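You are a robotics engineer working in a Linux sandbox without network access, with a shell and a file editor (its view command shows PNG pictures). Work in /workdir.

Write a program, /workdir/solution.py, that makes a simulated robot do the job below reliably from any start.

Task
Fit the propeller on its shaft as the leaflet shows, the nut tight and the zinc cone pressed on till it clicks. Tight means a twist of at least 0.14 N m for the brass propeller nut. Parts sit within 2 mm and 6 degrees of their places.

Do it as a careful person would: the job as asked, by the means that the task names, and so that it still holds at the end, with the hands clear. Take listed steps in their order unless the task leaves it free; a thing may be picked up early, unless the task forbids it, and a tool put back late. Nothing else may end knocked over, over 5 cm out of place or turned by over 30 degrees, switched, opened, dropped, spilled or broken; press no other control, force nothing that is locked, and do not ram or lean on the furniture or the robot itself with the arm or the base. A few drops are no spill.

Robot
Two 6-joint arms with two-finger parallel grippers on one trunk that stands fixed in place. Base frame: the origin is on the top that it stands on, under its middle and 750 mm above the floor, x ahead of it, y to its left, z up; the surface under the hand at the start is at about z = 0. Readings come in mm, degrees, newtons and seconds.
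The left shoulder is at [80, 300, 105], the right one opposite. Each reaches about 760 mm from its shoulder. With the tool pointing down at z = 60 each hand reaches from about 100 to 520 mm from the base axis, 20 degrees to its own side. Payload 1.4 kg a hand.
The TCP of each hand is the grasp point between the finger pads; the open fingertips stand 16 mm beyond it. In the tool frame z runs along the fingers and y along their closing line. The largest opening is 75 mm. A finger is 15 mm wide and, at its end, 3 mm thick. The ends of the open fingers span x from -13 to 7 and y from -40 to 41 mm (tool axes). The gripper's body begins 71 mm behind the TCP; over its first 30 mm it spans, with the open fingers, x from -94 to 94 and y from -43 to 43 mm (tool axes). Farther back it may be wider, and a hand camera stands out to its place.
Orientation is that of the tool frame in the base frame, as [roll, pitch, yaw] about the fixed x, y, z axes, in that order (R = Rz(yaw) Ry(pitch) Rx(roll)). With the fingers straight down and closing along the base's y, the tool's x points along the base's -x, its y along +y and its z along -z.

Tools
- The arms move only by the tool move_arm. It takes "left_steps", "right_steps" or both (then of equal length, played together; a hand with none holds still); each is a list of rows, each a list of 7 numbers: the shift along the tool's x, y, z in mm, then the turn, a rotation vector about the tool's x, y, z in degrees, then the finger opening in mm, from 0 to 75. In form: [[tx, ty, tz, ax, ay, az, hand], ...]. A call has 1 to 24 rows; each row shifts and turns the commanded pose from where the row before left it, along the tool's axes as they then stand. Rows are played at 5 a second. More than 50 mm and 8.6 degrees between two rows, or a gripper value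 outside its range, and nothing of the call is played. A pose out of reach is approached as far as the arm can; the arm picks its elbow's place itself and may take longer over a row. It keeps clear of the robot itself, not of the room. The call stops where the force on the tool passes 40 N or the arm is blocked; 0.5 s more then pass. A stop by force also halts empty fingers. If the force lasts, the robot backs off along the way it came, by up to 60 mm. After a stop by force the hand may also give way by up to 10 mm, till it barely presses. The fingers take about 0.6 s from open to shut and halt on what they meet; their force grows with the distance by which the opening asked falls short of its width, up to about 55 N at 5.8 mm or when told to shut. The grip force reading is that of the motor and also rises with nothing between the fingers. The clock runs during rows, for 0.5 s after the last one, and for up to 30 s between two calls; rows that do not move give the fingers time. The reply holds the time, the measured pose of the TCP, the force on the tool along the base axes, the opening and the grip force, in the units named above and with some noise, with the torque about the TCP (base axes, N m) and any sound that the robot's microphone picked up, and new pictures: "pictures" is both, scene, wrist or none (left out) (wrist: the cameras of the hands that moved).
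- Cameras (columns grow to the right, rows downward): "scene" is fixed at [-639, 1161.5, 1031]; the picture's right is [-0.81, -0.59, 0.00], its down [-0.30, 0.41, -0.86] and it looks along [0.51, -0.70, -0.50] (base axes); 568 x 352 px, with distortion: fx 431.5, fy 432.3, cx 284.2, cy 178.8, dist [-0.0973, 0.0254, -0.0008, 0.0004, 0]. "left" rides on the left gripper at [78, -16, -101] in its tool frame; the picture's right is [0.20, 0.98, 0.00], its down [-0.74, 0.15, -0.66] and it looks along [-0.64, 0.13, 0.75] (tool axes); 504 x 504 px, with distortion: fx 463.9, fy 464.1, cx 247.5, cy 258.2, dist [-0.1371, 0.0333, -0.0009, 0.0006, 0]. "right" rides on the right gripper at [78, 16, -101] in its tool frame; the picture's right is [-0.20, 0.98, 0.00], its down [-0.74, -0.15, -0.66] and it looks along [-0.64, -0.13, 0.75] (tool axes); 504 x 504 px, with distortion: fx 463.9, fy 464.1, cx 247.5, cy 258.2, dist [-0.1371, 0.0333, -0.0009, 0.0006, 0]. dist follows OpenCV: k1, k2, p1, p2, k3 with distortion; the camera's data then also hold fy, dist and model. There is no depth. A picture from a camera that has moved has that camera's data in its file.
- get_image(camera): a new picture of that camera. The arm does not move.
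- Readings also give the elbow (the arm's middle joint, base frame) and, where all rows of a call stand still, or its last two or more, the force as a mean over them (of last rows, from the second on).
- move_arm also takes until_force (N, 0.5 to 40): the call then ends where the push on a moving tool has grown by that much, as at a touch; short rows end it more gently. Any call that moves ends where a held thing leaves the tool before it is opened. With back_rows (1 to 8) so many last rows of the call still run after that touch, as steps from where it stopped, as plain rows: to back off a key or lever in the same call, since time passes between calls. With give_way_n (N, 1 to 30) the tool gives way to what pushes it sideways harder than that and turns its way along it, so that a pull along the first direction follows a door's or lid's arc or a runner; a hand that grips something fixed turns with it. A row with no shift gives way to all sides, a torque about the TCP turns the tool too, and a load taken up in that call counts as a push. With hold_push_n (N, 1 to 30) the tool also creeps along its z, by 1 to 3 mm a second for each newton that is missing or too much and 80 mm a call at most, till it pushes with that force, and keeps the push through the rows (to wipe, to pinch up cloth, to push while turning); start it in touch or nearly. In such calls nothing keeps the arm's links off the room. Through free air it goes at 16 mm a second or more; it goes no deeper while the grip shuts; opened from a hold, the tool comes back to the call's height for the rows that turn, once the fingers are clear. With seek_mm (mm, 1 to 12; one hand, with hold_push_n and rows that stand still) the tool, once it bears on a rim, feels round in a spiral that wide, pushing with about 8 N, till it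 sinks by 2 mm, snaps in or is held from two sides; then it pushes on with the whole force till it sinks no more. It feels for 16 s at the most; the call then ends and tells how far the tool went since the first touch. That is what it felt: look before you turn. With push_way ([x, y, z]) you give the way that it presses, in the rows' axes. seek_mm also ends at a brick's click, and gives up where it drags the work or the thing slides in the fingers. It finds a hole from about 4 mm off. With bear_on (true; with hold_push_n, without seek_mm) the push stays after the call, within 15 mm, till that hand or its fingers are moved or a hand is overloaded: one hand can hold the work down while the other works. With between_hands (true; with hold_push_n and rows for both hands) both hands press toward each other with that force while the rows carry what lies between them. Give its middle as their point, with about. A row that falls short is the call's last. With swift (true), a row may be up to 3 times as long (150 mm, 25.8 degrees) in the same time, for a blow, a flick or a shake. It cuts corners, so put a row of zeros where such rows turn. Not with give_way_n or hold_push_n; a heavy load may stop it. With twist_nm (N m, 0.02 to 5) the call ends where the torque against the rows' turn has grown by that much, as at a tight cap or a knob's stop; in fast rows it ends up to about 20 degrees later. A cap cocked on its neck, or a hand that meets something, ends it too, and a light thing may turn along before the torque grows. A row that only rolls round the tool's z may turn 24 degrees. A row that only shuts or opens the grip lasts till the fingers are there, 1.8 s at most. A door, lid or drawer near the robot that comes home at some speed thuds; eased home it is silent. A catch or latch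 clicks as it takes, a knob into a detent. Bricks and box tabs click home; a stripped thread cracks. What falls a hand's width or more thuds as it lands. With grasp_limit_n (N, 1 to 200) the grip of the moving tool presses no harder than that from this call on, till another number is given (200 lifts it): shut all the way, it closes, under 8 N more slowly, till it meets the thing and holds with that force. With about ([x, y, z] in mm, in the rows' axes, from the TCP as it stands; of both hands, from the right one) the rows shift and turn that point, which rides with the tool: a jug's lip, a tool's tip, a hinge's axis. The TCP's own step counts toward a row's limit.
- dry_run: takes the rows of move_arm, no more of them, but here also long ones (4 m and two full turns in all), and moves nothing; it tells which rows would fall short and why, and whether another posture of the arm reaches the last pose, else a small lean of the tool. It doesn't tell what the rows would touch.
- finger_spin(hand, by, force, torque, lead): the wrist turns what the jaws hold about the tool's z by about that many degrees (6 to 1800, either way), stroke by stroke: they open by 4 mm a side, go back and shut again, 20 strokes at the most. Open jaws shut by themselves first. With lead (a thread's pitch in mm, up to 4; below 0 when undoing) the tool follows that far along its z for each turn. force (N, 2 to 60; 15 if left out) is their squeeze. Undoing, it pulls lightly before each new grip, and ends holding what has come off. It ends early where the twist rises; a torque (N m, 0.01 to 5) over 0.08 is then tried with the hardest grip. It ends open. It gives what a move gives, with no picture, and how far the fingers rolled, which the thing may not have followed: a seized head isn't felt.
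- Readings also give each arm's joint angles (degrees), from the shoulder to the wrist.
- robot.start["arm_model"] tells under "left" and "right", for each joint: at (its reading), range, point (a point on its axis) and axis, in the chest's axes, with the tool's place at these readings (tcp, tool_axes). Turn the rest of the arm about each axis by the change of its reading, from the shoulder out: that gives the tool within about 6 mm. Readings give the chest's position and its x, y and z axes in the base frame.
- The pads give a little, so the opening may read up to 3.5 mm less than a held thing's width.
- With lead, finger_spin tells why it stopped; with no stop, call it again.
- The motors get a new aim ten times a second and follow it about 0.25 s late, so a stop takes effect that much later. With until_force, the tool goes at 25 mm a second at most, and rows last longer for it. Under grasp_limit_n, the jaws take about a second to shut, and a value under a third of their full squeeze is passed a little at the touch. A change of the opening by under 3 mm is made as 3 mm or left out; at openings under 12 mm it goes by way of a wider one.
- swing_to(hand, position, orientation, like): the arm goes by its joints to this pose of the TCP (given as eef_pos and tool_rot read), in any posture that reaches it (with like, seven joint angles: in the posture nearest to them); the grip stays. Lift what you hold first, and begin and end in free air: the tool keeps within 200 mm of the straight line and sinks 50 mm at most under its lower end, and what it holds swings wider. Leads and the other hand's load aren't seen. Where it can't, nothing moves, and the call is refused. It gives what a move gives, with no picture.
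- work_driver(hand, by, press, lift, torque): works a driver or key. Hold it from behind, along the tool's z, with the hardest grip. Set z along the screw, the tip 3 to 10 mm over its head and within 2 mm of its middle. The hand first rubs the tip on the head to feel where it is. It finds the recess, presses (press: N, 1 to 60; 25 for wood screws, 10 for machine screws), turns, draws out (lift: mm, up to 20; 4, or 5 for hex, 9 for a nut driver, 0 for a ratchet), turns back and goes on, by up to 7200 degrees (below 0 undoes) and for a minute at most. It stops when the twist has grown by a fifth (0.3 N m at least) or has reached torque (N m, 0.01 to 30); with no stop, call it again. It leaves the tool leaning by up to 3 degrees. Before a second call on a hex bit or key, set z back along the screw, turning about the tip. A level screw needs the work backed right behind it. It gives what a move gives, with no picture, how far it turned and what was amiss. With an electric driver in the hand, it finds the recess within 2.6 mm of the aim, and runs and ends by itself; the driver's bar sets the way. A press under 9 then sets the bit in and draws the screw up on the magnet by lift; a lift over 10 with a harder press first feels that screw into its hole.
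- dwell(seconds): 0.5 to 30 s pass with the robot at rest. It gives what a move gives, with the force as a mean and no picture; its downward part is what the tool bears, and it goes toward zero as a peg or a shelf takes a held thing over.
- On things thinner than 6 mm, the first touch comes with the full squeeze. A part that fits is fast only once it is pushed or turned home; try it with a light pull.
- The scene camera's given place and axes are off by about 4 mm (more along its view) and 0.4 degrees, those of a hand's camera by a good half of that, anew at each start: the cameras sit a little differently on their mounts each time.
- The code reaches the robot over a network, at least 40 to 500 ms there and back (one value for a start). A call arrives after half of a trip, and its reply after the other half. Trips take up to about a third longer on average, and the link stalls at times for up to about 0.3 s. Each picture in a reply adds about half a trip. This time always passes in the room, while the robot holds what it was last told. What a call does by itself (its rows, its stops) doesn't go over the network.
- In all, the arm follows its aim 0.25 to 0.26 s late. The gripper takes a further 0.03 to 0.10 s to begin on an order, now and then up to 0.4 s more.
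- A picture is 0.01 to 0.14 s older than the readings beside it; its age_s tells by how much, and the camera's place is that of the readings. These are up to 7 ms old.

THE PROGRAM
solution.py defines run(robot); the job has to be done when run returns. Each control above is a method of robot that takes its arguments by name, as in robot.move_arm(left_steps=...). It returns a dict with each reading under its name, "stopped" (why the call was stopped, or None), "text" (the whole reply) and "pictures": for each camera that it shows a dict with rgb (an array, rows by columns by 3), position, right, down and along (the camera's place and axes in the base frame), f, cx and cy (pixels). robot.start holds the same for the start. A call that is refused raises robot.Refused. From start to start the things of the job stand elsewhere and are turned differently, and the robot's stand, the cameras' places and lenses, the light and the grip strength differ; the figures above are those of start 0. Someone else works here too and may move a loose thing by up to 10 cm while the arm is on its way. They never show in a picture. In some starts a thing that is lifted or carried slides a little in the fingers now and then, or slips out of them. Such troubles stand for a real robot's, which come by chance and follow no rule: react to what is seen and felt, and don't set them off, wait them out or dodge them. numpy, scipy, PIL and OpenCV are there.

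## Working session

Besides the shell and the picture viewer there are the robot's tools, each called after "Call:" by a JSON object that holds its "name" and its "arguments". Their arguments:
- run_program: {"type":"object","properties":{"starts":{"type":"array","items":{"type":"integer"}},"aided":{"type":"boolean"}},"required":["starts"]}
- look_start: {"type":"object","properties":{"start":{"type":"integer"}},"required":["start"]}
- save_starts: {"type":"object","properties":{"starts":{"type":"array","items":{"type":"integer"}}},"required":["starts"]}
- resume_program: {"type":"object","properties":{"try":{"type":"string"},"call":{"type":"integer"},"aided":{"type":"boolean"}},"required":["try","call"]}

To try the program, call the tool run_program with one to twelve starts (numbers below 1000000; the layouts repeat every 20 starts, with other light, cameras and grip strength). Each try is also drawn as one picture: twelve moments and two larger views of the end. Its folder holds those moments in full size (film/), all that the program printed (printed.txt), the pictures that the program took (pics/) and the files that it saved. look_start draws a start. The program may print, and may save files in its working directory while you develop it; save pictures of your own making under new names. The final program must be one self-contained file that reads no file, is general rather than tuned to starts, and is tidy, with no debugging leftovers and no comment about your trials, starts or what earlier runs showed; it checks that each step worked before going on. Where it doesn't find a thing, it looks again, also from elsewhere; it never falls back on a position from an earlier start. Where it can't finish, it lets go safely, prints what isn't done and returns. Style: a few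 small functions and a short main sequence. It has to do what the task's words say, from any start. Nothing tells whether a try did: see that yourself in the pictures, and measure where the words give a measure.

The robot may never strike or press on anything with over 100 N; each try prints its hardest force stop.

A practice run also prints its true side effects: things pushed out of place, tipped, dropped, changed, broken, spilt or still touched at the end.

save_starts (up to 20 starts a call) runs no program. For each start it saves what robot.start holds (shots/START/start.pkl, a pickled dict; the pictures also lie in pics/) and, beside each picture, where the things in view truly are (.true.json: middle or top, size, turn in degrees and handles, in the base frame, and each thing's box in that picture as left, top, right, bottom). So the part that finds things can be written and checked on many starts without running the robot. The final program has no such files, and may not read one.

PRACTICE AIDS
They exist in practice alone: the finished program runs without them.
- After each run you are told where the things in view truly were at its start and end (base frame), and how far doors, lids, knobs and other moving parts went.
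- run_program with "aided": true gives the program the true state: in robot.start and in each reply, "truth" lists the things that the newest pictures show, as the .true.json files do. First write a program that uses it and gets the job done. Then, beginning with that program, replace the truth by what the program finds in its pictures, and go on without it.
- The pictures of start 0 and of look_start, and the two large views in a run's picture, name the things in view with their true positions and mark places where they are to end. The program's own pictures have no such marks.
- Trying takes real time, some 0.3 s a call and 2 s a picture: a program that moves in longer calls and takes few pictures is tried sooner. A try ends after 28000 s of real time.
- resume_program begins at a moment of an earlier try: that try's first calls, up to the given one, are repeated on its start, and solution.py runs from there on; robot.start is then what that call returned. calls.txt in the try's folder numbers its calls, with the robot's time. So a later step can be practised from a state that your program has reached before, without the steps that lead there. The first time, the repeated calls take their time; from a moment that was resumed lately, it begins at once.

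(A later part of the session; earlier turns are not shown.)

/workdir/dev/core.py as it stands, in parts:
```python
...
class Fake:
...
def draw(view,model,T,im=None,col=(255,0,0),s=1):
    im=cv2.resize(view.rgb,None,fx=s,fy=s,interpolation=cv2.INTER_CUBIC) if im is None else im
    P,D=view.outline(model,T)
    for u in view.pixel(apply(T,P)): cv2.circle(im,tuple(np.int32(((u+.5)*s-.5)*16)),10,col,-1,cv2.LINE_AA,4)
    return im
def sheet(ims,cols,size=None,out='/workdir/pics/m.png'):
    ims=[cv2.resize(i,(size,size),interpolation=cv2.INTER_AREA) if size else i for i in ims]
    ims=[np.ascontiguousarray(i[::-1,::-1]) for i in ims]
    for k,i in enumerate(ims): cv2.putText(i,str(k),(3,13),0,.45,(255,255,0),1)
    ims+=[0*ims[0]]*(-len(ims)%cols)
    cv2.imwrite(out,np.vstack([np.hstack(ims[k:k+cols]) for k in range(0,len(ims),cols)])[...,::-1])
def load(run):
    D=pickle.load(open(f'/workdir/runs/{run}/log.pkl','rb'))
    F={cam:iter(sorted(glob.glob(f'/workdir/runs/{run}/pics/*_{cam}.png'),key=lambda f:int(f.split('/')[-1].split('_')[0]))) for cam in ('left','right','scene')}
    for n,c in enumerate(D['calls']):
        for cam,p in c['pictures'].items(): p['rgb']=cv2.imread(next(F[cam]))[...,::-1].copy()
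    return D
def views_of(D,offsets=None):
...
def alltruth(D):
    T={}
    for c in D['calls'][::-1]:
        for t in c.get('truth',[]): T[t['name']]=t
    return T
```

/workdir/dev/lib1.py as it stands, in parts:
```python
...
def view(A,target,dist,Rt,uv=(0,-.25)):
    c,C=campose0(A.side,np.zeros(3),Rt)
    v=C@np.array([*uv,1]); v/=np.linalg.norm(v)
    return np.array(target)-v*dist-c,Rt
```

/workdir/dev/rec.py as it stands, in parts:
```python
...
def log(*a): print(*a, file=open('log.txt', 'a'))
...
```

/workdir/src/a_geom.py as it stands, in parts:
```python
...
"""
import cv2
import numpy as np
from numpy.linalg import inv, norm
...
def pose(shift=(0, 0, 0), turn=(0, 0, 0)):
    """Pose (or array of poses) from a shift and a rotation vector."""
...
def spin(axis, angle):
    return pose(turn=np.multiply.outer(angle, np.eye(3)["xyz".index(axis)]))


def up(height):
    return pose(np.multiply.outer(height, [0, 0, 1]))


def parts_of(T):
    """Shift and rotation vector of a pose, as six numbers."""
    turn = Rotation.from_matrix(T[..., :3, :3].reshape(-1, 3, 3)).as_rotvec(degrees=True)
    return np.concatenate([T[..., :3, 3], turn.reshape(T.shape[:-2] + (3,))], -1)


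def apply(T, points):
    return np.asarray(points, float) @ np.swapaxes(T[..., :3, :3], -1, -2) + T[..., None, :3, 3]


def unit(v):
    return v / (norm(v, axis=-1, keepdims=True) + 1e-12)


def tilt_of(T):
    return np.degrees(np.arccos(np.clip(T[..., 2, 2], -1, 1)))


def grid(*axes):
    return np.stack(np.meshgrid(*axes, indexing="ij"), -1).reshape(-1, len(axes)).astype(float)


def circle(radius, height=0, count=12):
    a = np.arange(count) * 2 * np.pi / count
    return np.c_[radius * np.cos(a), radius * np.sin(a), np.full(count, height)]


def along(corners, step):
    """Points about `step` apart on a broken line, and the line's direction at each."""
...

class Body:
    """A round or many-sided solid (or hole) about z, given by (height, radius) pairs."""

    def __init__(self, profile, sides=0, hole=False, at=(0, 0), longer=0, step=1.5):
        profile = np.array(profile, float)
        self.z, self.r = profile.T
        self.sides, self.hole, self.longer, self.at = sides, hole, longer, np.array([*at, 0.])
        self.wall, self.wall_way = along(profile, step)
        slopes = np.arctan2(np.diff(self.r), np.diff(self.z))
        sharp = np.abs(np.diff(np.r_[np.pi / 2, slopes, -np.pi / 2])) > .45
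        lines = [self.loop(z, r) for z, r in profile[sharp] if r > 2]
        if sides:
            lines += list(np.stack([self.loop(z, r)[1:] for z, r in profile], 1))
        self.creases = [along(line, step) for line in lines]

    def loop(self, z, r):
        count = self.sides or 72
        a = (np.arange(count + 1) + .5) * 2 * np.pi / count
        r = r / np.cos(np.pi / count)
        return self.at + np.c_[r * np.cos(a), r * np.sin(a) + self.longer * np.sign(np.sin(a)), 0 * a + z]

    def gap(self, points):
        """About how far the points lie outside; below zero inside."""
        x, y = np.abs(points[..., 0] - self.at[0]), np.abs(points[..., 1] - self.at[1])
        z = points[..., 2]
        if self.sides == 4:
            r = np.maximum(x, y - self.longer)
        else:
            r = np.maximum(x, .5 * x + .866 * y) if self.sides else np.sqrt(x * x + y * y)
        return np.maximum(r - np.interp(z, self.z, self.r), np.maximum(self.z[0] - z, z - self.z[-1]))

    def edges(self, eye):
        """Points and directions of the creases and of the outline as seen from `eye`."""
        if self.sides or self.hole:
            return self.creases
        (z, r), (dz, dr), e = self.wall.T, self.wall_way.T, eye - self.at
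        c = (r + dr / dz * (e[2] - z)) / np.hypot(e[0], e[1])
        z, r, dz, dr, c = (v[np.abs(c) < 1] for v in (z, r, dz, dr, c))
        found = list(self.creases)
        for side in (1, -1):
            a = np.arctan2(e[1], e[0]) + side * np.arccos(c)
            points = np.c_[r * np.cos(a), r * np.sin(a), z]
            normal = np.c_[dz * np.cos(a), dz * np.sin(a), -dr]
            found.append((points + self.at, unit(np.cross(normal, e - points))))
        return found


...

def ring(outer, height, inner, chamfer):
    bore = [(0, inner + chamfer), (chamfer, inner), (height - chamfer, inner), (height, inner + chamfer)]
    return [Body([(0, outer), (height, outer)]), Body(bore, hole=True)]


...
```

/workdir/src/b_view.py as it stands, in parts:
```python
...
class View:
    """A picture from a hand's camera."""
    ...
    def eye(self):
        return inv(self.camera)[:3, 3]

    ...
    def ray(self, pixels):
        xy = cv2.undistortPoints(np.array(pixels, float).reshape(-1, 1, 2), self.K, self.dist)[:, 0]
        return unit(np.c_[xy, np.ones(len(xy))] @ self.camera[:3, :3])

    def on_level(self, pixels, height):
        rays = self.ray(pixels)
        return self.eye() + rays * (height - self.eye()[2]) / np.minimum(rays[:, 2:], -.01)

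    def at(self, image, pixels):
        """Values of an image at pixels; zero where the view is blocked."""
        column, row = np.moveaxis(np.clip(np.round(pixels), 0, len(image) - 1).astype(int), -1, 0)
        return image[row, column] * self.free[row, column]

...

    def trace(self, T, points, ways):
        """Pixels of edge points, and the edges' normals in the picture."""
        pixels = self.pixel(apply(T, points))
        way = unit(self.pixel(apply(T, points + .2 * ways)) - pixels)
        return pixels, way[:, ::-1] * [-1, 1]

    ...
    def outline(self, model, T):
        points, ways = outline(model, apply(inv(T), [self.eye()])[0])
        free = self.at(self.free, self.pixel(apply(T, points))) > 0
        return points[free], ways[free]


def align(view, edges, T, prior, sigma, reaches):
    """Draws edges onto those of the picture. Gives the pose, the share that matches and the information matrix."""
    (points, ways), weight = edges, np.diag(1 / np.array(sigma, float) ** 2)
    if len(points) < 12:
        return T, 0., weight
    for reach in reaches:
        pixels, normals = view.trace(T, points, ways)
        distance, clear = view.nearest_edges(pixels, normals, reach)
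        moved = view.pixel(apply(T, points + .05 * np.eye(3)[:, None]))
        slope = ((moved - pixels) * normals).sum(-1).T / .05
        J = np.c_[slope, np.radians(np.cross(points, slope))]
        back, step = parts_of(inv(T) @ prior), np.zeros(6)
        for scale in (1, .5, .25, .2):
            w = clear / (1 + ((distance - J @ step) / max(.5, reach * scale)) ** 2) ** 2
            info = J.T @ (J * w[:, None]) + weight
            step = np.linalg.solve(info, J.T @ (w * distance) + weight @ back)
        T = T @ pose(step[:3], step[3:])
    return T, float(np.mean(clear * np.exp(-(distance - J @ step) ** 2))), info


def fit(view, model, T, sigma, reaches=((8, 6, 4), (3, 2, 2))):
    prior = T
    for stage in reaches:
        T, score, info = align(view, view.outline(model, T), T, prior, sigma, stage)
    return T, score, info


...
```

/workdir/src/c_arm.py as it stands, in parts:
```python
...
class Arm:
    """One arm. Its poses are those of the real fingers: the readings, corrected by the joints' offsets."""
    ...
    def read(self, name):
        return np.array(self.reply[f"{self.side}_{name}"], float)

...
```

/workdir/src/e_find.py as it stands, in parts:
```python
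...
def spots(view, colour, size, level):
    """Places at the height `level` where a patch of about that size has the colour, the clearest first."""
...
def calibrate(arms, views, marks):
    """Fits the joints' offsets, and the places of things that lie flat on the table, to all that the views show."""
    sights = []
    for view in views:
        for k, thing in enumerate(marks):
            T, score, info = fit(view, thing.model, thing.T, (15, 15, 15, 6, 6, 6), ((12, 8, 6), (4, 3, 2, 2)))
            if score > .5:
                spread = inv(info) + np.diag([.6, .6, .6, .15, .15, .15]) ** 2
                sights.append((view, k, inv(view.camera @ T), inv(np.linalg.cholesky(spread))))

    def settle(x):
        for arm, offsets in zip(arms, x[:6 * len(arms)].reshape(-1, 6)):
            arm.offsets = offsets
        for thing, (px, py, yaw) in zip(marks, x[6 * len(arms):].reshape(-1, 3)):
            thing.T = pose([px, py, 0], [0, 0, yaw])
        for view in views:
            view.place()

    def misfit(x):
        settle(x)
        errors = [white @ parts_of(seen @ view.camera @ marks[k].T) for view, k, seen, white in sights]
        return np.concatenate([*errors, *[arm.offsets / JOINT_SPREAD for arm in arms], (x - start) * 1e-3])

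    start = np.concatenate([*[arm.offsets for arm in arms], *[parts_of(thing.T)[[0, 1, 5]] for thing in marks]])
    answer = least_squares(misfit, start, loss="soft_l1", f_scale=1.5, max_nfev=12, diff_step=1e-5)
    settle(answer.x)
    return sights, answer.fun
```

View /workdir/pics/m.png

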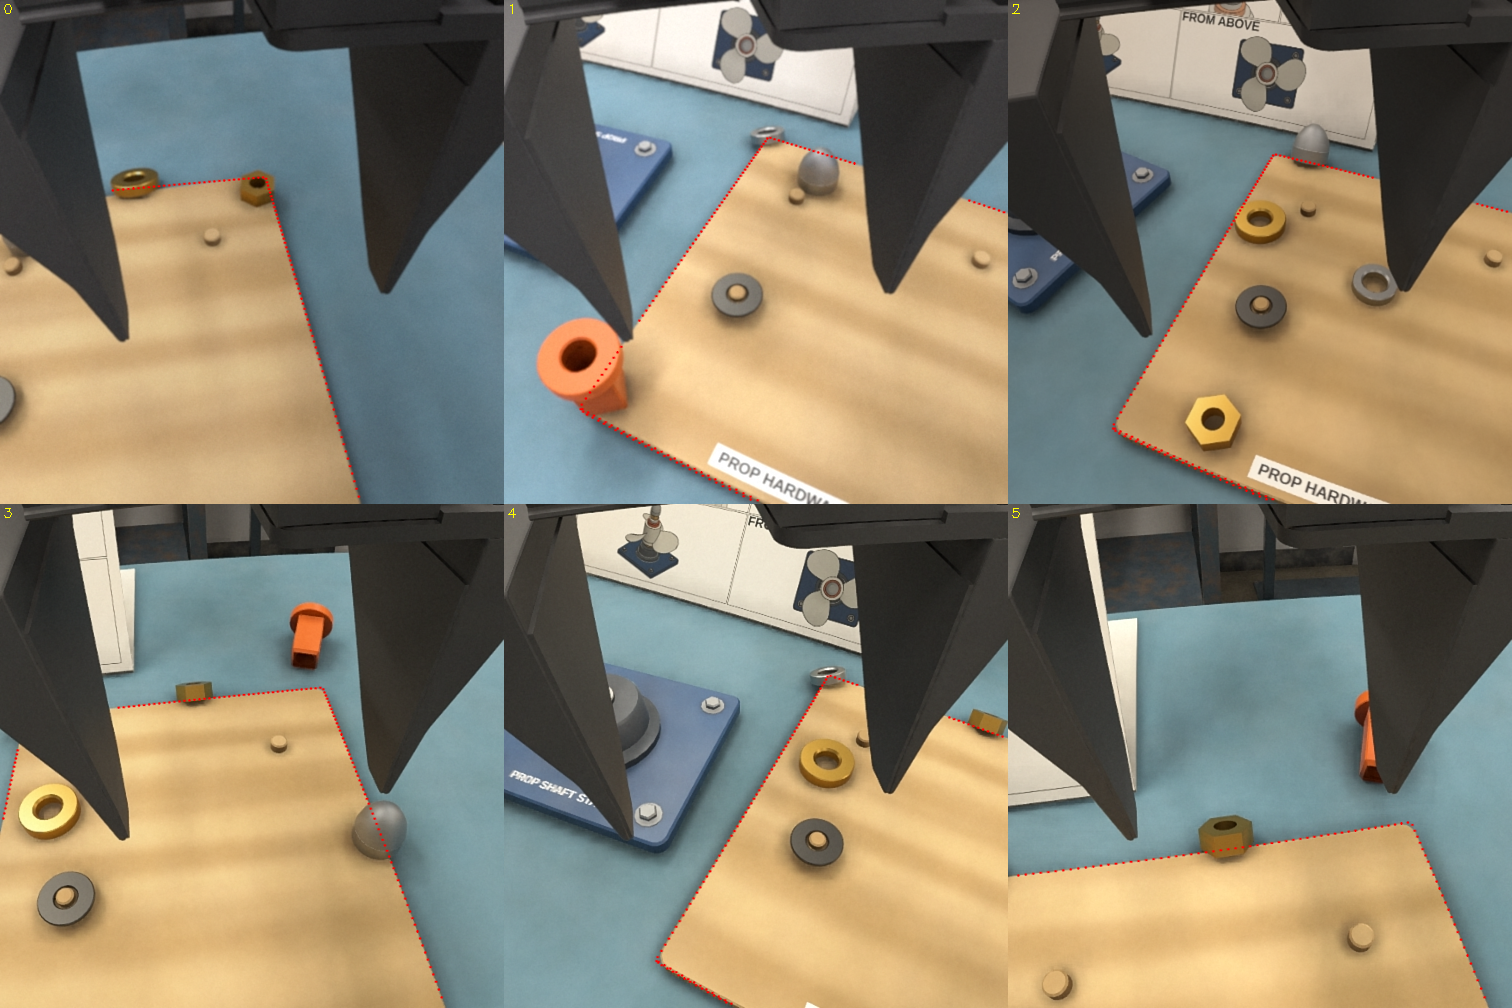

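```bash
cd /workdir/src; python3 - <<'E'
s=open('b_view.py').read()
s=s.replace('''def align(view, edges, T, prior, sigma, reaches):
    """Draws edges onto those of the picture. Gives the pose, the share that matches and the information matrix."""
    (points, ways), weight = edges, np.diag(1 / np.array(sigma, float) ** 2)
''','''def align(view, edges, T, prior, sigma, reaches, axes=np.eye(4)):
    """Draws edges onto those of the picture; `sigma` is how far they may leave `prior`, along and about `axes`.

    Gives the pose, the share of the edges that match, and the information matrix.
    """
    points, ways = edges
    scaled = np.kron(np.eye(2), axes[:3, :3].T @ T[:3, :3]) / np.array(sigma, float)[:, None]
    weight = scaled.T @ scaled
''')
s=s.replace('''def fit(view, model, T, sigma, reaches=((8, 6, 4), (3, 2, 2))):
    prior = T
    for stage in reaches:
        T, score, info = align(view, view.outline(model, T), T, prior, sigma, stage)
    return T, score, info
''','''def fit(view, model, T, sigma, reaches=((6, 4, 3), (3, 2, 2)), axes=np.eye(4)):
    prior = T
    for stage in reaches:
        T, score, info = align(view, view.outline(model, T), T, prior, sigma, stage, axes)
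    return T, score, info


def snap(view, model, T, radius):
    """Shifts a model across the picture, by up to `radius` mm, to where its edges match best."""
    pixels, normals = view.trace(T, *view.outline(model, T))
    if len(pixels) < 12:
        return T, 0.
    middle, distance = pixels.mean(0), norm(T[:3, 3] - view.eye())
    shifts = grid(*2 * [np.arange(-10, 11) * radius * view.K[0, 0] / distance / 10])
    column, row = np.clip(np.round(pixels + shifts[:, None]), 0, len(view.rgb) - 1).astype(int).T
    way = np.round(np.arctan2(normals[:, 1], normals[:, 0]) * 8 / np.pi).astype(int) % 8
    scores = view.contrasts[way[:, None], row, column].sum(0) / len(pixels) / 255
    rays = view.ray([middle, middle + shifts[scores.argmax()]])
    return pose(distance * (rays[1] - rays[0])) @ T, scores.max()
''')
s=s.replace('''    def trace(self''','''    @cached_property
    def contrasts(self):
        """How clear an edge there is at or beside each pixel, for eight directions."""
        (gx, gy), angles = self.slopes, np.arange(8) * np.pi / 8
        across = np.array([norm(gx * np.float32(np.cos(a)) + gy * np.float32(np.sin(a)), axis=-1) for a in angles])
        across = np.maximum(across - np.roll(across, 4, 0), 0) * self.free
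        return np.array([cv2.dilate(np.uint8(255 * g / (g + 6)), np.ones((2, 2))) for g in across])

    def trace(self''')
open('b_view.py','w').write(s)
s=open('a_geom.py').read()
s=s.replace('import cv2\n','from functools import cached_property\n\nimport cv2\n')
s=s.replace('''    return [Body([(0, outer), (height, outer)]), Body(bore, hole=True)]
''','''    return [disc(outer, 0, height), Body(bore, hole=True)]
''').replace('''def ring(outer''','''def disc(radius, low, high, sides=0):
    """A disc whose rims are a little rounded."""
    return Body([(low + .2, radius - .3), (low + 1.1, radius), (high - 1.1, radius), (high - .2, radius - .3)], sides)


def ring(outer''')
s+='''CONE = [Body([(0, 16), (10, 16), (13, 15.7), (16, 15), (18.5, 14.3), (21, 13.3), (23, 12.1), (25, 10.6), (27, 8.7),
              (28.5, 7), (30, 5.1), (31, 3.5), (31.7, 1.8), (32, .1)], step=1)]
NUT = [Body([(0, 12.5), (12, 12.5)], 6), Body([(0, 6.2), (12, 6.2)], hole=True)]
SLEEVE = [Body([(0, 11.55), (45, 11.55)], 4), disc(20, 45, 53),
          Body([(0, 8.5), (45, 8.5)], 4, hole=True), Body([(44, 8.5), (53, 8.5)], hole=True)]
HUB = [Body([(10, 28), (56, 28)]), Body([(10, 12.57), (56, 12.57)], 4, hole=True)]
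'''
open('a_geom.py','w').write(s)
s=open('e_find.py').read()
s=s.replace("spread = inv(info) + np.diag","spread = (4 if k == 0 else 25) * inv(info) + np.diag")
open('e_find.py','w').write(s)
E
cat > f_parts.py <<'E'


# ---------------------------------------------------------------- finding the parts

class Part(Thing):
    """A part to be fitted: `tilts` are the ways it can lie, `sides` its symmetry, `seat` its height on the shaft."""

    def __init__(self, name, model, colour, seat, tilts=(0, 25, 90), sides=0, solid=None):
        super().__init__(name, model, colour, solid)
        self.seat, self.sides = seat, sides
        self.height = max(body.z[-1] for body in model)
        self.radius = max(body.r.max() for body in model)
        self.middle = up((self.height + model[0].z[0]) / 2)
        yaws = np.arange(0, 360 / sides, 20 if sides == 6 else 22.5) if sides else [0]
        self.rests = [spin("z", way) @ spin("y", tilt) @ spin("z", yaw) for tilt in tilts for yaw in yaws
                      for way in (range(0, 360, 30) if tilt % 180 else [0])]

    def lowest(self, T):
        return apply(T, self.skin)[..., 2].min(-1)

    def centre(self, T=None):
        return ((self.T if T is None else T) @ self.middle)[..., :3, 3]


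def make_parts():
    return [Part("thrust washer", ring(19, 9, 8.7, 1.5), "brass", 47.9),
            Part("propeller", HUB, "grey", 57, (0, 18), 4, [Body([(0, 28), (56, 28)]), Body([(8, 96), (50, 96)])]),
            Part("sleeve", SLEEVE, "orange", 68, (0, 20, 55, 80, 180), 4),
            Part("spacer", ring(15, 8, 8.7, 1.2), "grey", 121),
            Part("lock washer", ring(16, 2.5, 6.4, .9), "grey", 129, (0, 20)),
            Part("nut", NUT, "brass", 131.5, (0, 30, 90), 6),
            Part("cone", CONE, "grey", 143.5, (0, 25, 122))]


def colour_match(view, part, T):
    """Share of the part's surface that has its colour, less the share of the band round it; and how much shows."""
    points = np.vstack([body.loop(z, r - 1)[1::1 if body.sides else 3] for body in part.model if not body.hole
                        for z, r in body.wall[::2]])
    pixels = view.pixel(apply(T, points))
    hull = cv2.fillConvexPoly(np.zeros_like(view.free), cv2.convexHull(np.int32(pixels)), 1)
    band = (cv2.dilate(hull, np.ones((19, 19))) - cv2.dilate(hull, np.ones((9, 9)))) & view.free
    mask, shown = view.mask(part.colour), view.at(view.free, pixels).mean()
    return view.at(mask, pixels).mean() / (shown + 1e-6), (mask * band).sum() / (band.sum() + 1), shown


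def judge(view, part, T, edges):
    """How well a pose explains the picture, from 0 to 1."""
    inside, outside, shown = colour_match(view, part, T)
    aloft = max(0, part.lowest(T) - 18, -part.lowest(T))
    colour = np.clip(.3 + inside - .3 * outside, 0, 1)
    return edges * colour * min(1, shown / .7) * np.exp(-(aloft / 14) ** 2)


def recognise(view, part, spot):
    """The pose in which the part best fits the patch at `spot`, and its score."""
    pixel, guesses = view.pixel([spot]), []
    for rest in part.rests:
        rest = rest @ inv(part.middle)
        place = view.on_level(pixel, (9 if rest[2, 2] > .99 else 2) - part.lowest(rest))[0]
        guesses.append(snap(view, part.model, pose(place) @ rest, .5 * part.radius))
    guesses = guesses[:1] + sorted(guesses[1:], key=lambda guess: -guess[1])[:5]
    fits = [fit(view, part.model, T, (8, 8, 5, 8, 8, 15)) for T, _ in guesses]
    return max([(T, judge(view, part, T, edges)) for T, edges, _ in fits], key=lambda f: f[1])
E
cd /workdir; cat > dev/u4.py <<'E'
exec(open('/workdir/dev/core.py').read())
O=pickle.load(open('dev/offs009.pkl','rb')); ims=[]; rows=[]
KEY={'thrust washer':'thrust','sleeve':'sleeve','spacer':'spacer','lock washer':'lock w','nut':'propeller nut','cone':'cone','propeller':'white prop'}
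for st in map(int,sys.argv[1:]):
    D=load(f'009_start{st}'); arms,V=views_of(D,O[st]); TR=alltruth(D); t=time.time(); P=make_parts()
    tr={n:[v for k,v in TR.items() if key in k] for n,key in KEY.items()}; tr={n:v[0] for n,v in tr.items() if v}
    for v in V:
        if v.arm.side=='left': continue
        for col,size in (('brass',32),('grey',32),('orange',40)):
            for sp in spots(v,col,size,14)[:7]:
                if sp[0]>TR['propeller leaflet']['centre'][0]-60 and abs(sp[1]-TR['propeller leaflet']['centre'][1])<250 or sp[1]>60: continue
                near=min(tr,key=lambda n:norm(np.array(tr[n]['centre'][:2])-sp[:2])); d=norm(np.array(tr[near]['centre'][:2])-sp[:2])
                res=[(p,*recognise(v,p,sp)) for p in P if p.colour==col and p.name!='propeller']
                p,T,sc=max(res,key=lambda r:r[2])
                rows.append((st,v.n,near if d<45 else '-',p.name,sc,[round(r[2],2) for r in res],tilt_of(T),tr[near].get('tilt') if d<45 else None,p.lowest(T),norm(v.eye()-sp),np.array(colour_match(v,p,T))))
                u=v.pixel([p.centre(T)])[0]; im=draw(v,p.model,T,s=2,col=(0,255,0)); h=int(2*464*34/norm(v.eye()-sp))
                ims.append(cv2.resize(cv2.getRectSubPix(im,(2*h,2*h),tuple(map(float,2*u))),(150,150),interpolation=cv2.INTER_AREA))
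    print(st,time.time()-t)
pickle.dump((rows,ims),open(f'/tmp/u4_{sys.argv[1]}.pkl','wb'))
E
(python3 dev/u4.py 0 1 3 4 6 8 & python3 dev/u4.py 9 10 13 14 16 17; wait); cat > dev/u4r.py <<'E'
exec(open('/workdir/dev/core.py').read())
rows=[];ims=[]
for f in ('0','9'):
    r,i=pickle.load(open(f'/tmp/u4_{f}.pkl','rb')); rows+=r; ims+=i
for name in ('thrust washer','nut','spacer','lock washer','cone','sleeve','-'):
    R=[r for r in rows if r[2]==name]
    print(name,'right',np.array(sorted(r[4] for r in R if r[3]==name)).round(2),'\n    wrong',np.array(sorted(r[4] for r in R if r[3]!=name))[-14:].round(2))
bad=[k for k,r in enumerate(rows) if (r[2]!=r[3] and r[4]>.33) or (r[2]==r[3] and r[10][2]>.8 and (r[4]<.4 or abs(r[6]-r[7])>10))]
for j,k in enumerate(bad[:48]): r=rows[k]; print(j,r[:4],r[5],round(r[6]),r[7],round(r[8]),round(r[9]),r[10])
sheet([ims[k] for k in bad[:48]],12)
E
python3 dev/u4r.py | sed 's/np.float64//g' | cut -c1-400
```

```text
0 9.686949491500854
1 13.278280973434448
3 8.024163484573364
4 7.81561803817749
6 12.913124799728394
8 8.18547010421753
9 11.949176549911499
10 10.792690992355347
13 10.149640083312988
14 11.276427745819092
16 12.224777698516846
17 11.67650842666626
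thrust washer right [0.43 0.44 0.45 0.45 0.47 0.48 0.52 0.54 0.56 0.59 0.59 0.6  0.6  0.63 0.64 0.66 0.7  0.71 0.73 0.73 0.73 0.74 0.75 0.76 0.76 0.76 0.78 0.8  0.8  0.8  0.8  0.8  0.81 0.81 0.82 0.82] 
    wrong [0.2  0.21 0.21 0.22 0.27 0.3  0.34 0.43]
nut right [0.2  0.24 0.35 0.38 0.53 0.62 0.63 0.63 0.64 0.66 0.67 0.67 0.68 0.7  0.71 0.71 0.71 0.71 0.72 0.72 0.73 0.73 0.74 0.74 0.74 0.75 0.75 0.76 0.76 0.77 0.77 0.78 0.78 0.78 0.79 0.82 0.83] 
    wrong [0.27 0.37 0.59 0.68 0.68]
spacer right [0.43 0.43 0.43 0.48 0.52 0.52 0.53 0.53 0.54 0.54 0.54 0.56 0.58 0.58 0.58 0.58 0.59 0.6  0.62 0.62 0.62 0.63 0.63 0.64 0.64 0.65 0.67 0.69 0.7  0.71 0.71 0.71 0.72] 
    wrong [0.27 0.44 0.45 0.54 0.59]
lock washer right [0.62 0.62 0.62 0.63 0.64 0.64 0.65 0.66 0.66 0.66 0.66 0.67 0.67 0.67 0.67 0.68 0.68 0.68 0.68 0.68 0.68 0.69 0.7  0.7 ] 
    wrong [0.34 0.41 0.57 0.58 0.58 0.6  0.63 0.66 0.8  0.83 0.83 0.84 0.93 0.93]
cone right [0.22 0.24 0.28 0.29 0.34 0.38 0.45 0.46 0.47 0.49 0.5  0.51 0.52 0.53 0.57 0.59 0.59 0.63 0.64 0.65 0.66 0.7  0.7  0.72 0.75 0.76 0.77 0.8  0.81 0.84 0.86 0.88 0.88] 
    wrong [0.33 0.37 0.38]
sleeve right [0.07 0.1  0.1  0.13 0.15 0.19 0.2  0.22 0.22 0.22 0.24 0.27 0.3  0.31 0.32 0.41 0.44 0.44 0.48 0.49 0.51 0.55 0.56 0.57 0.59 0.6  0.6  0.63 0.63 0.64 0.65 0.65 0.66 0.68 0.68 0.78] 
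    wrong [0.49]
- right [] 
    wrong [0.64 0.7  0.7  0.7  0.71 0.71 0.73 0.73 0.73 0.74 0.75 0.76 0.76 0.76]
0 (0, 0, 'cone', 'cone') [(0.17), (0.13), (0.46)] 5 25 8 239 [0.82 0.26 1.  ]
1 (0, 12, 'cone', 'cone') [(0.25), (0.27), (0.34)] 25 25 4 337 [0.78 0.02 1.  ]
2 (0, 12, 'cone', 'sleeve') [(0.38)] 20 25 9 307 [0.99 0.14 1.  ]
3 (0, 14, 'cone', 'cone') [(0.23), (0.13), (0.29)] 122 25 -2 336 [0.49 0.02 0.84]
4 (0, 16, 'cone', 'cone') [(0.27), (0.27), (0.38)] 20 25 3 325 [0.81 0.02 1.  ]
5 (0, 18, '-', 'spacer') [(0.71), (0.19), (0.32)] 87 None 13 232 [1.   0.41 1.  ]
6 (0, 18, 'nut', 'spacer') [(0.68), (0.17), (0.16)] 93 0 9 233 [1.   0.41 1.  ]
7 (0, 20, '-', 'spacer') [(0.39), (0.29), (0.38)] 88 None 8 408 [1.  0.8 1. ]
8 (0, 20, '-', 'cone') [(0.22), (0.13), (0.35)] 122 None 5 387 [0.47 0.   0.39]
9 (0, 20, '-', 'spacer') [(0.75), (0.63), (0.26)] 38 None 0 431 [1.   0.61 1.  ]
10 (0, 22, '-', 'lock washer') [(0.49), (0.59), (0.39)] 36 None -8 465 [1.   0.52 1.  ]
11 (0, 22, '-', 'lock washer') [(0.46), (0.56), (0.28)] 35 None -8 476 [1.  0.5 1. ]
12 (0, 24, 'cone', 'sleeve') [(0.37)] 20 25 8 308 [1.   0.14 1.  ]
13 (1, 12, '-', 'cone') [(0.37), (0.32), (0.38)] 118 None 11 518 [0.82 0.53 0.94]
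14 (1, 12, '-', 'spacer') [(0.36), (0.24), (0.25)] 32 None 5 413 [0.96 0.63 1.  ]
15 (1, 14, '-', 'cone') [(0.16), (0.17), (0.4)] 23 None 4 289 [1.   0.73 0.97]
16 (1, 14, '-', 'cone') [(0.14), (0.15), (0.37)] 3 None 14 335 [1.   0.77 0.9 ]
17 (1, 14, '-', 'cone') [(0.15), (0.15), (0.4)] 28 None -1 298 [1.   0.78 1.  ]
18 (1, 14, '-', 'cone') [(0.18), (0.16), (0.45)] 121 None -2 356 [0.74 0.79 0.6 ]
19 (1, 14, '-', 'cone') [(0.16), (0.16), (0.4)] 28 None -2 367 [0.92 0.86 1.  ]
20 (1, 14, '-', 'cone') [(0.29), (0.18), (0.44)] 25 None 2 355 [0.71 0.52 1.  ]
21 (1, 18, '-', 'cone') [(0.29), (0.21), (0.33)] 26 None -1 252 [0.38 0.25 1.  ]
22 (1, 20, '-', 'spacer') [(0.76), (0.59), (0.43)] 34 None 2 457 [1.   0.45 1.  ]
23 (1, 20, '-', 'lock washer') [(0.34), (0.62), (0.35)] 35 None -6 489 [1.   0.51 1.  ]
24 (1, 20, '-', 'sleeve') [(0.35)] 60 None 1 501 [0.82 0.17 1.  ]
25 (1, 22, 'thrust washer', 'nut') [(0.11), (0.34)] 39 0 2 425 [0.75 0.   0.5 ]
26 (1, 22, '-', 'lock washer') [(0.26), (0.55), (0.49)] 31 None -7 512 [1.   0.47 1.  ]
27 (1, 24, '-', 'cone') [(0.22), (0.19), (0.4)] 121 None 4 484 [0.97 0.63 0.87]
28 (1, 24, '-', 'lock washer') [(0.45), (0.49), (0.48)] 28 None 1 524 [1.   0.99 0.75]
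29 (3, 0, '-', 'cone') [(0.22), (0.21), (0.42)] 33 None 3 297 [0.95 0.48 0.95]
30 (3, 12, 'lock washer', 'cone') [(0.16), (0.12), (0.34)] 28 0 1 307 [0.44 0.   0.6 ]
31 (3, 16, '-', 'spacer') [(0.7), (0.16), (0.25)] 85 None 11 247 [1.   0.45 1.  ]
32 (3, 18, 'thrust washer', 'cone') [(0.14), (0.15), (0.43)] 36 0 9 274 [0.2 0.  1. ]
33 (3, 20, '-', 'lock washer') [(0.21), (0.56), (0.45)] 38 None -6 502 [1.   0.52 1.  ]
34 (3, 20, '-', 'lock washer') [(0.21), (0.5), (0.2)] 38 None -9 432 [1.   0.52 1.  ]
35 (3, 20, '-', 'cone') [(0.33), (0.16), (0.34)] 25 None 0 260 [0.5  0.42 0.74]
36 (3, 22, '-', 'lock washer') [(0.22), (0.53), (0.46)] 35 None -8 491 [1.   0.5  0.83]
37 (4, 16, '-', 'spacer') [(0.63), (0.16), (0.17)] 86 None 4 246 [1.   0.52 1.  ]
38 (4, 18, '-', 'spacer') [(0.37), (0.2), (0.17)] 86 None 3 242 [1.   0.14 1.  ]
39 (4, 20, '-', 'lock washer') [(0.22), (0.53), (0.44)] 37 None -8 472 [1.   0.52 1.  ]
40 (4, 20, 'spacer', 'lock washer') [(0.43), (0.44), (0.21)] 28 24 2 405 [0.87 0.14 1.  ]
41 (4, 20, '-', 'spacer') [(0.53), (0.5), (0.46)] 87 None 3 437 [0.97 0.58 0.93]
42 (4, 22, 'spacer', 'lock washer') [(0.24), (0.54), (0.36)] 34 24 -8 495 [1.   0.42 0.88]
43 (4, 22, 'spacer', 'lock washer') [(0.42), (0.45), (0.25)] 27 24 2 450 [0.87 0.16 1.  ]
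44 (6, 0, '-', 'cone') [(0.27), (0.23), (0.41)] 122 None 0 353 [1.   0.46 0.71]
45 (6, 12, '-', 'cone') [(0.16), (0.17), (0.34)] 37 None 6 368 [1.   0.65 0.9 ]
46 (6, 14, '-', 'cone') [(0.18), (0.16), (0.48)] 25 None 3 289 [1.   0.7  0.89]
47 (6, 14, '-', 'cone') [(0.16), (0.15), (0.4)] 30 None -2 518 [1. 1. 1.]
```

View /workdir/pics/m.png

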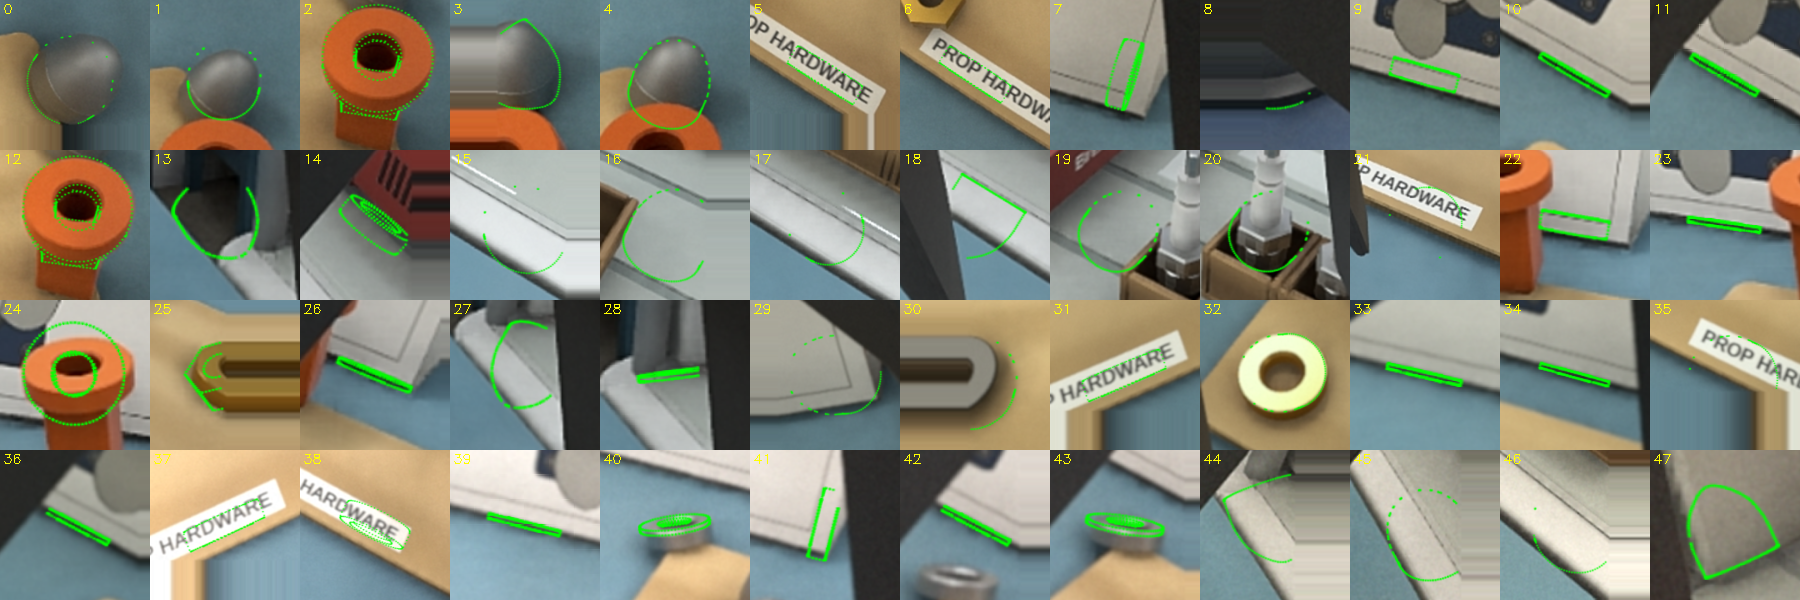

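```bash
cd /workdir; python3 - <<'E'
exec(open('/workdir/dev/core.py').read())
L=pickle.load(open('runs/007_start15/log.pkl','rb'))[6:]
ims=[L[i]['pictures']['left']['rgb'] for i in (19,20,21)]
def crop(rgb,u,h): return cv2.resize(cv2.getRectSubPix(rgb,(2*h,2*h),tuple(map(float,u))),(504,504),interpolation=cv2.INTER_CUBIC)
O=pickle.load(open('dev/offs009.pkl','rb'))
D=load('009_start9'); arms,V=views_of(D,O[9])
v=[v for v in V if v.n==14][0]; ims.append(crop(v.rgb,v.pixel([[305,-485,14]])[0],45))
for i in (13,14):
    (s,c),=L[i]['pictures'].items(); ims.append(crop(c['rgb'],(250,150),70))
sheet(ims,3,450)
E
```

```text
(no output)
```

View /workdir/pics/m.png

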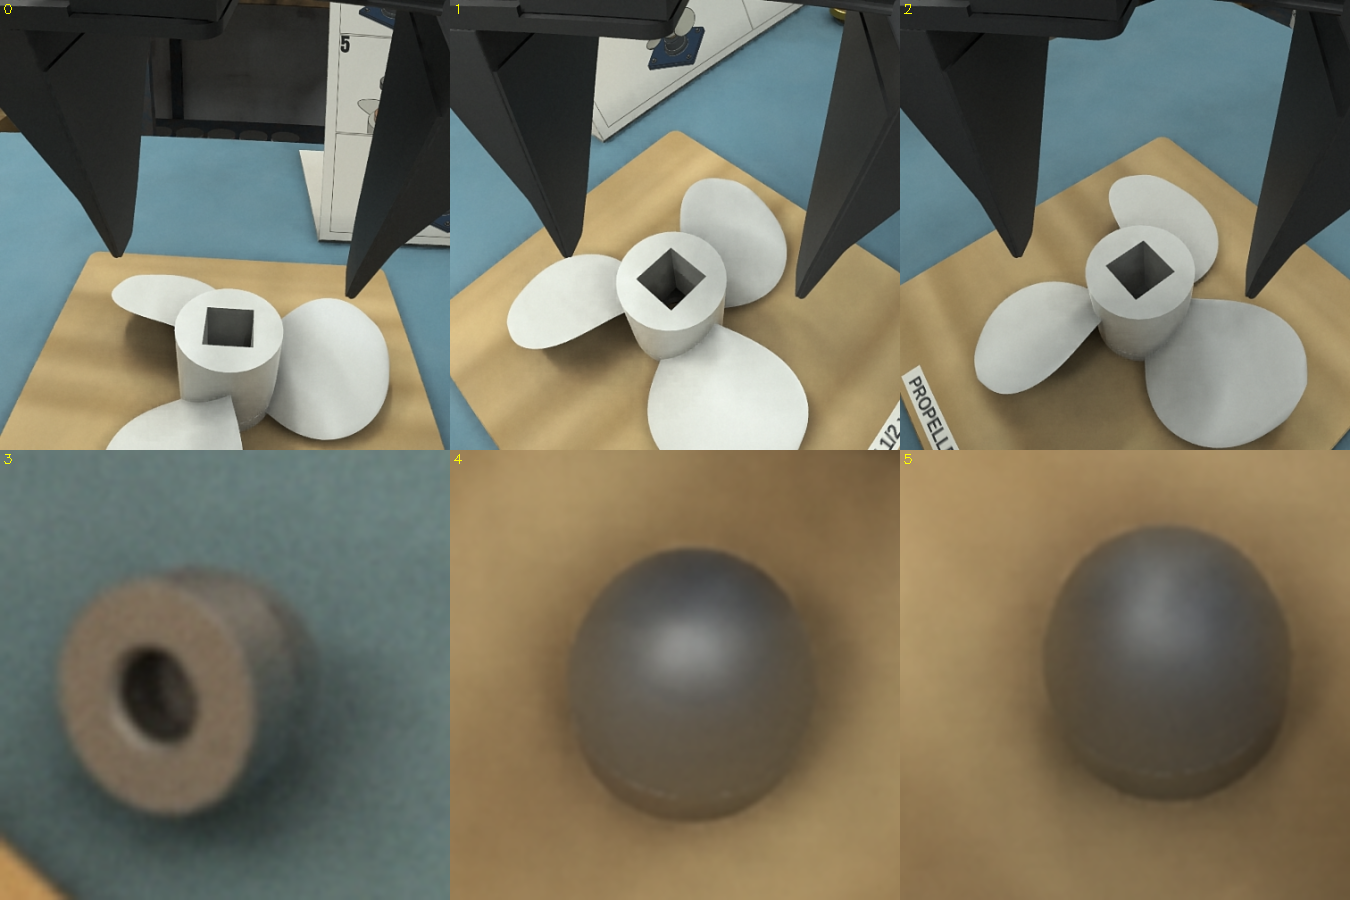

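```bash
cd /workdir/src; python3 - <<'E'
s=open('a_geom.py').read()
i=s.index('class Body:')
s=s[:i]+'''class Body:
    """A round or many-sided solid (or hole) about z, given by (height, radius) pairs and placed by `at`."""

    def __init__(self, profile, sides=0, hole=False, at=np.eye(4), longer=0, step=1.5, drawn=True):
        profile = np.array(profile, float)
        self.z, self.r = profile.T
        self.sides, self.hole, self.at, self.longer, self.step, self.drawn = sides, hole, at, longer, step, drawn
        self.back = None if np.allclose(at, np.eye(4)) else inv(at)
        self.wall, self.wall_way = along(profile, .2)
        sharp = np.r_[True, np.abs(np.diff(np.arctan2(np.diff(self.r), np.diff(self.z)))) > .45, True]
        lines = [self.loop(z, r) for z, r in profile[sharp] if r > 2]
        if sides:
            lines += list(np.stack([self.loop(z, r)[1:] for z, r in profile], 1))
        self.creases = [along(line, step) for line in lines]

    def loop(self, z, r):
        count = self.sides or 72
        a = (np.arange(count + 1) + .5) * 2 * np.pi / count
        r = r / np.cos(np.pi / count)
        return apply(self.at, np.c_[r * np.cos(a), r * np.sin(a) + self.longer * np.sign(np.sin(a)), 0 * a + z])

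    def surface(self, step, inset=0):
        return np.vstack([along(self.loop(z, max(r - inset, .1)), step)[0]
                          for z, r in self.wall[np.linspace(0, len(self.wall) - 1, 2 + int(len(self.wall) / 5 / step), dtype=int)]])

    def gap(self, points):
        """About how far the points lie outside; below zero inside."""
        points = points if self.back is None else apply(self.back, points)
        x, y, z = np.abs(points[..., 0]), np.abs(points[..., 1]), points[..., 2]
        if self.sides == 4:
            r = np.maximum(x, y - self.longer)
        else:
            r = np.maximum(x, .5 * x + .866 * y) if self.sides else np.sqrt(x * x + y * y)
        return np.maximum(r - np.interp(z, self.z, self.r), np.maximum(self.z[0] - z, z - self.z[-1]))

    def edges(self, eye):
        """Points and directions of the creases and of the outline as seen from `eye`."""
        if self.sides or self.hole:
            return self.creases
        (z, r), (dz, dr), e = self.wall.T, self.wall_way.T, apply(inv(self.at), [eye])[0]
        c = (r + dr / dz * (e[2] - z)) / np.hypot(e[0], e[1])
        z, r, dz, dr, c = (v[np.abs(c) < 1] for v in (z, r, dz, dr, c))
        found = list(self.creases)
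        for side in (1, -1):
            a = np.arctan2(e[1], e[0]) + side * np.arccos(c)
            points = np.c_[r * np.cos(a), r * np.sin(a), z]
            ways = unit(np.cross(np.c_[dz * np.cos(a), dz * np.sin(a), -dr], e - points))
            length = np.cumsum(norm(np.diff(points, axis=0, prepend=points[:1]), axis=1))
            kept = np.diff(np.round(length / self.step), prepend=0) > 0
            found.append((apply(self.at, points[kept]), ways[kept] @ self.at[:3, :3].T))
        return found


def gap_to(model, points):
    gap = np.inf
    for body in model:
        gap = np.maximum(gap, -body.gap(points)) if body.hole else np.minimum(gap, body.gap(points))
    return gap


def outline(model, eye):
    """The edges of a model that can be seen from `eye`, a point in the model's frame."""
    points, ways = (np.vstack(v) for v in zip(*[edge for body in model if body.drawn for edge in body.edges(eye)]))
    sight = points[:, None] + unit(eye - points)[:, None] * np.geomspace(.7, np.ptp(points), 36)[:, None]
    seen = gap_to(model, sight).min(1) > -.2
    return points[seen], ways[seen]


def rod(radius, low, high, sides=0, **options):
    return Body([(low, radius), (high, radius)], sides, **options)


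def disc(radius, low, high):
    """A disc whose rims are a little rounded."""
    return Body([(low + .2, radius - .3), (low + 1.1, radius), (high - 1.1, radius), (high - .2, radius - .3)])


def ring(outer, height, inner, chamfer):
    bore = [(0, inner + chamfer), (chamfer, inner), (height - chamfer, inner), (height, inner + chamfer)]
    return [disc(outer, 0, height), Body(bore, hole=True)]


SHAFT = Body([(47.9, 8), (124, 8), (127.3, 5.9), (158.3, 5.9), (160, 5)])
STAND = [rod(80, 0, 12.1, 4, longer=-10, step=4), Body([(12.1, 40.7), (18.1, 40.7), (22.1, 33.3), (46.4, 29.7)], step=2.5),
         rod(12.2, 46.4, 47.9), SHAFT,
         *[rod(8.8, 12.1, 13.2, at=pose(at), step=3) for at in grid([-63.2, 63.2], [-53, 53], [0])]]
BOARD = [rod(130, 0, 9, 4, longer=-10, step=4)]
PEGS = [rod(radius, 9, height, at=pose([x, y, 0])) for x, y, radius, height in
        ((70, 70, 6, 17), (70, -70, 6, 17), (-30, 70, 10, 22))]
LEAFLET = [rod(141, -3, 0, 4, longer=69, step=6, at=pose([-48, 0, 132.5], [0, -70, 0]))]
DOME = np.sin(np.radians(np.arange(0, 90, 1.5)))
CONE = [Body([(0, 16), *zip(10 + 22 * DOME, 16 * (1 - DOME ** 2) ** .65)]), Body([(0, 7.5), (1.3, 6.2), (18, 6.2)], hole=True)]
NUT = [rod(12.5, 0, 12, 6), rod(6.2, 0, 12, hole=True)]
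SLEEVE = [rod(11.55, 0, 45, 4), disc(20, 45, 53), rod(8.5, 0, 45, 4, hole=True), rod(8.5, 44.9, 53, hole=True)]
HUB = [rod(28, 10, 56), rod(12.57, 10, 56, 4, hole=True)]
'''
s=s.replace('''def circle(radius, height=0, count=12):
    a = np.arange(count) * 2 * np.pi / count
    return np.c_[radius * np.cos(a), radius * np.sin(a), np.full(count, height)]


''','')
open('a_geom.py','w').write(s)
E
cd /workdir; cat > dev/u5.py <<'E'
exec(open('/workdir/dev/core.py').read())
from scipy.optimize import minimize
L=pickle.load(open('runs/007_start15/log.pkl','rb'))[6:]
arm=Arm(Fake(15),'left'); part=Part('p',HUB,'grey',0,(0,),4); data=[]
for i in (19,20,21):
    arm.reply=L[i]; v=View(L[i]['pictures']['left'],arm)
    T,_=snap(v,HUB,pose([269,266,9]),30); T,sc,_=fit(v,HUB,T,(10,10,10,3,3,5),((12,8,6),(4,3,2,2))); data.append((v,T)); print(sc,parts_of(T))
O=pickle.load(open('dev/offs009.pkl','rb'))
for st in (4,8,9,13,14):
    D=load(f'009_start{st}'); arms,V=views_of(D,O[st]); t=alltruth(D)['white propeller']; v=[v for v in V if v.n==3][0]
    T,_=snap(v,HUB,pose([*t['centre'][:2],9]),30); T,sc,_=fit(v,HUB,T,(10,10,3,.5,.5,5),((12,8,6),(4,3,2,2))); data.append((v,T)); print(sc,parts_of(T))
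def blades(x): return [rod(x[0],-1,1,at=spin('z',x[1]+120*k)@pose([x[2],0,x[3]],[x[4],x[5],0])) for k in range(3)]
def render(v,T,x,s=1):
    m=np.zeros((504,504),np.uint8)
    for P in [b.loop(0,b.r[0]) for b in blades(x)]+[np.vstack([HUB[0].loop(10,28),HUB[0].loop(56,28),HUB[0].loop(0,x[6])])]:
        cv2.fillConvexPoly(m,cv2.convexHull(np.int32(v.pixel(apply(T,P))*16)),1,8,4)
    return m
masks=[v.mask('grey')*v.free for v,T in data]
def cost(x): return sum(((1-2*m)*v.free*render(v,T,x)).sum()/m.sum() for (v,T),m in zip(data,masks))
best=min(([36,a,58,28,t,0,22] for a in range(0,120,10) for t in (-30,30)),key=cost); print(best,cost(best))
o=minimize(cost,best,method='Powell',options=dict(maxfev=900,xtol=.05)); print(o.x,o.fun)
sheet([draw(v,HUB+blades(o.x),T) for v,T in data],4,330)
E
python3 dev/u5.py
```

```text
0.7880920145771834 [277.   268.15   5.26  -1.63   0.32  -1.72]
0.8023757765790928 [272.55 267.06   4.16  -1.78   1.35  -1.12]
0.6677313120584997 [274.43 268.34   5.92  -2.49   0.55  -0.63]
0.7363024777085163 [335.36 266.69   3.04   0.34   0.52   0.09]
0.7556842387848359 [337.79 279.66   4.     0.41   0.36   1.04]
0.5082434130357942 [291.69 175.95  10.01   0.33  -0.08  -0.12]
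0.724513321134379 [333.99 326.36   3.18   0.28   0.31   0.54]
0.6551529867213298 [335.56 228.68   5.1    0.31   0.53   0.98]
[36, 40, 58, 28, 30, 0, 22] -5.2566643
[39.85 36.92 61.44 22.02 23.79 11.3  26.84] -6.0125623
```

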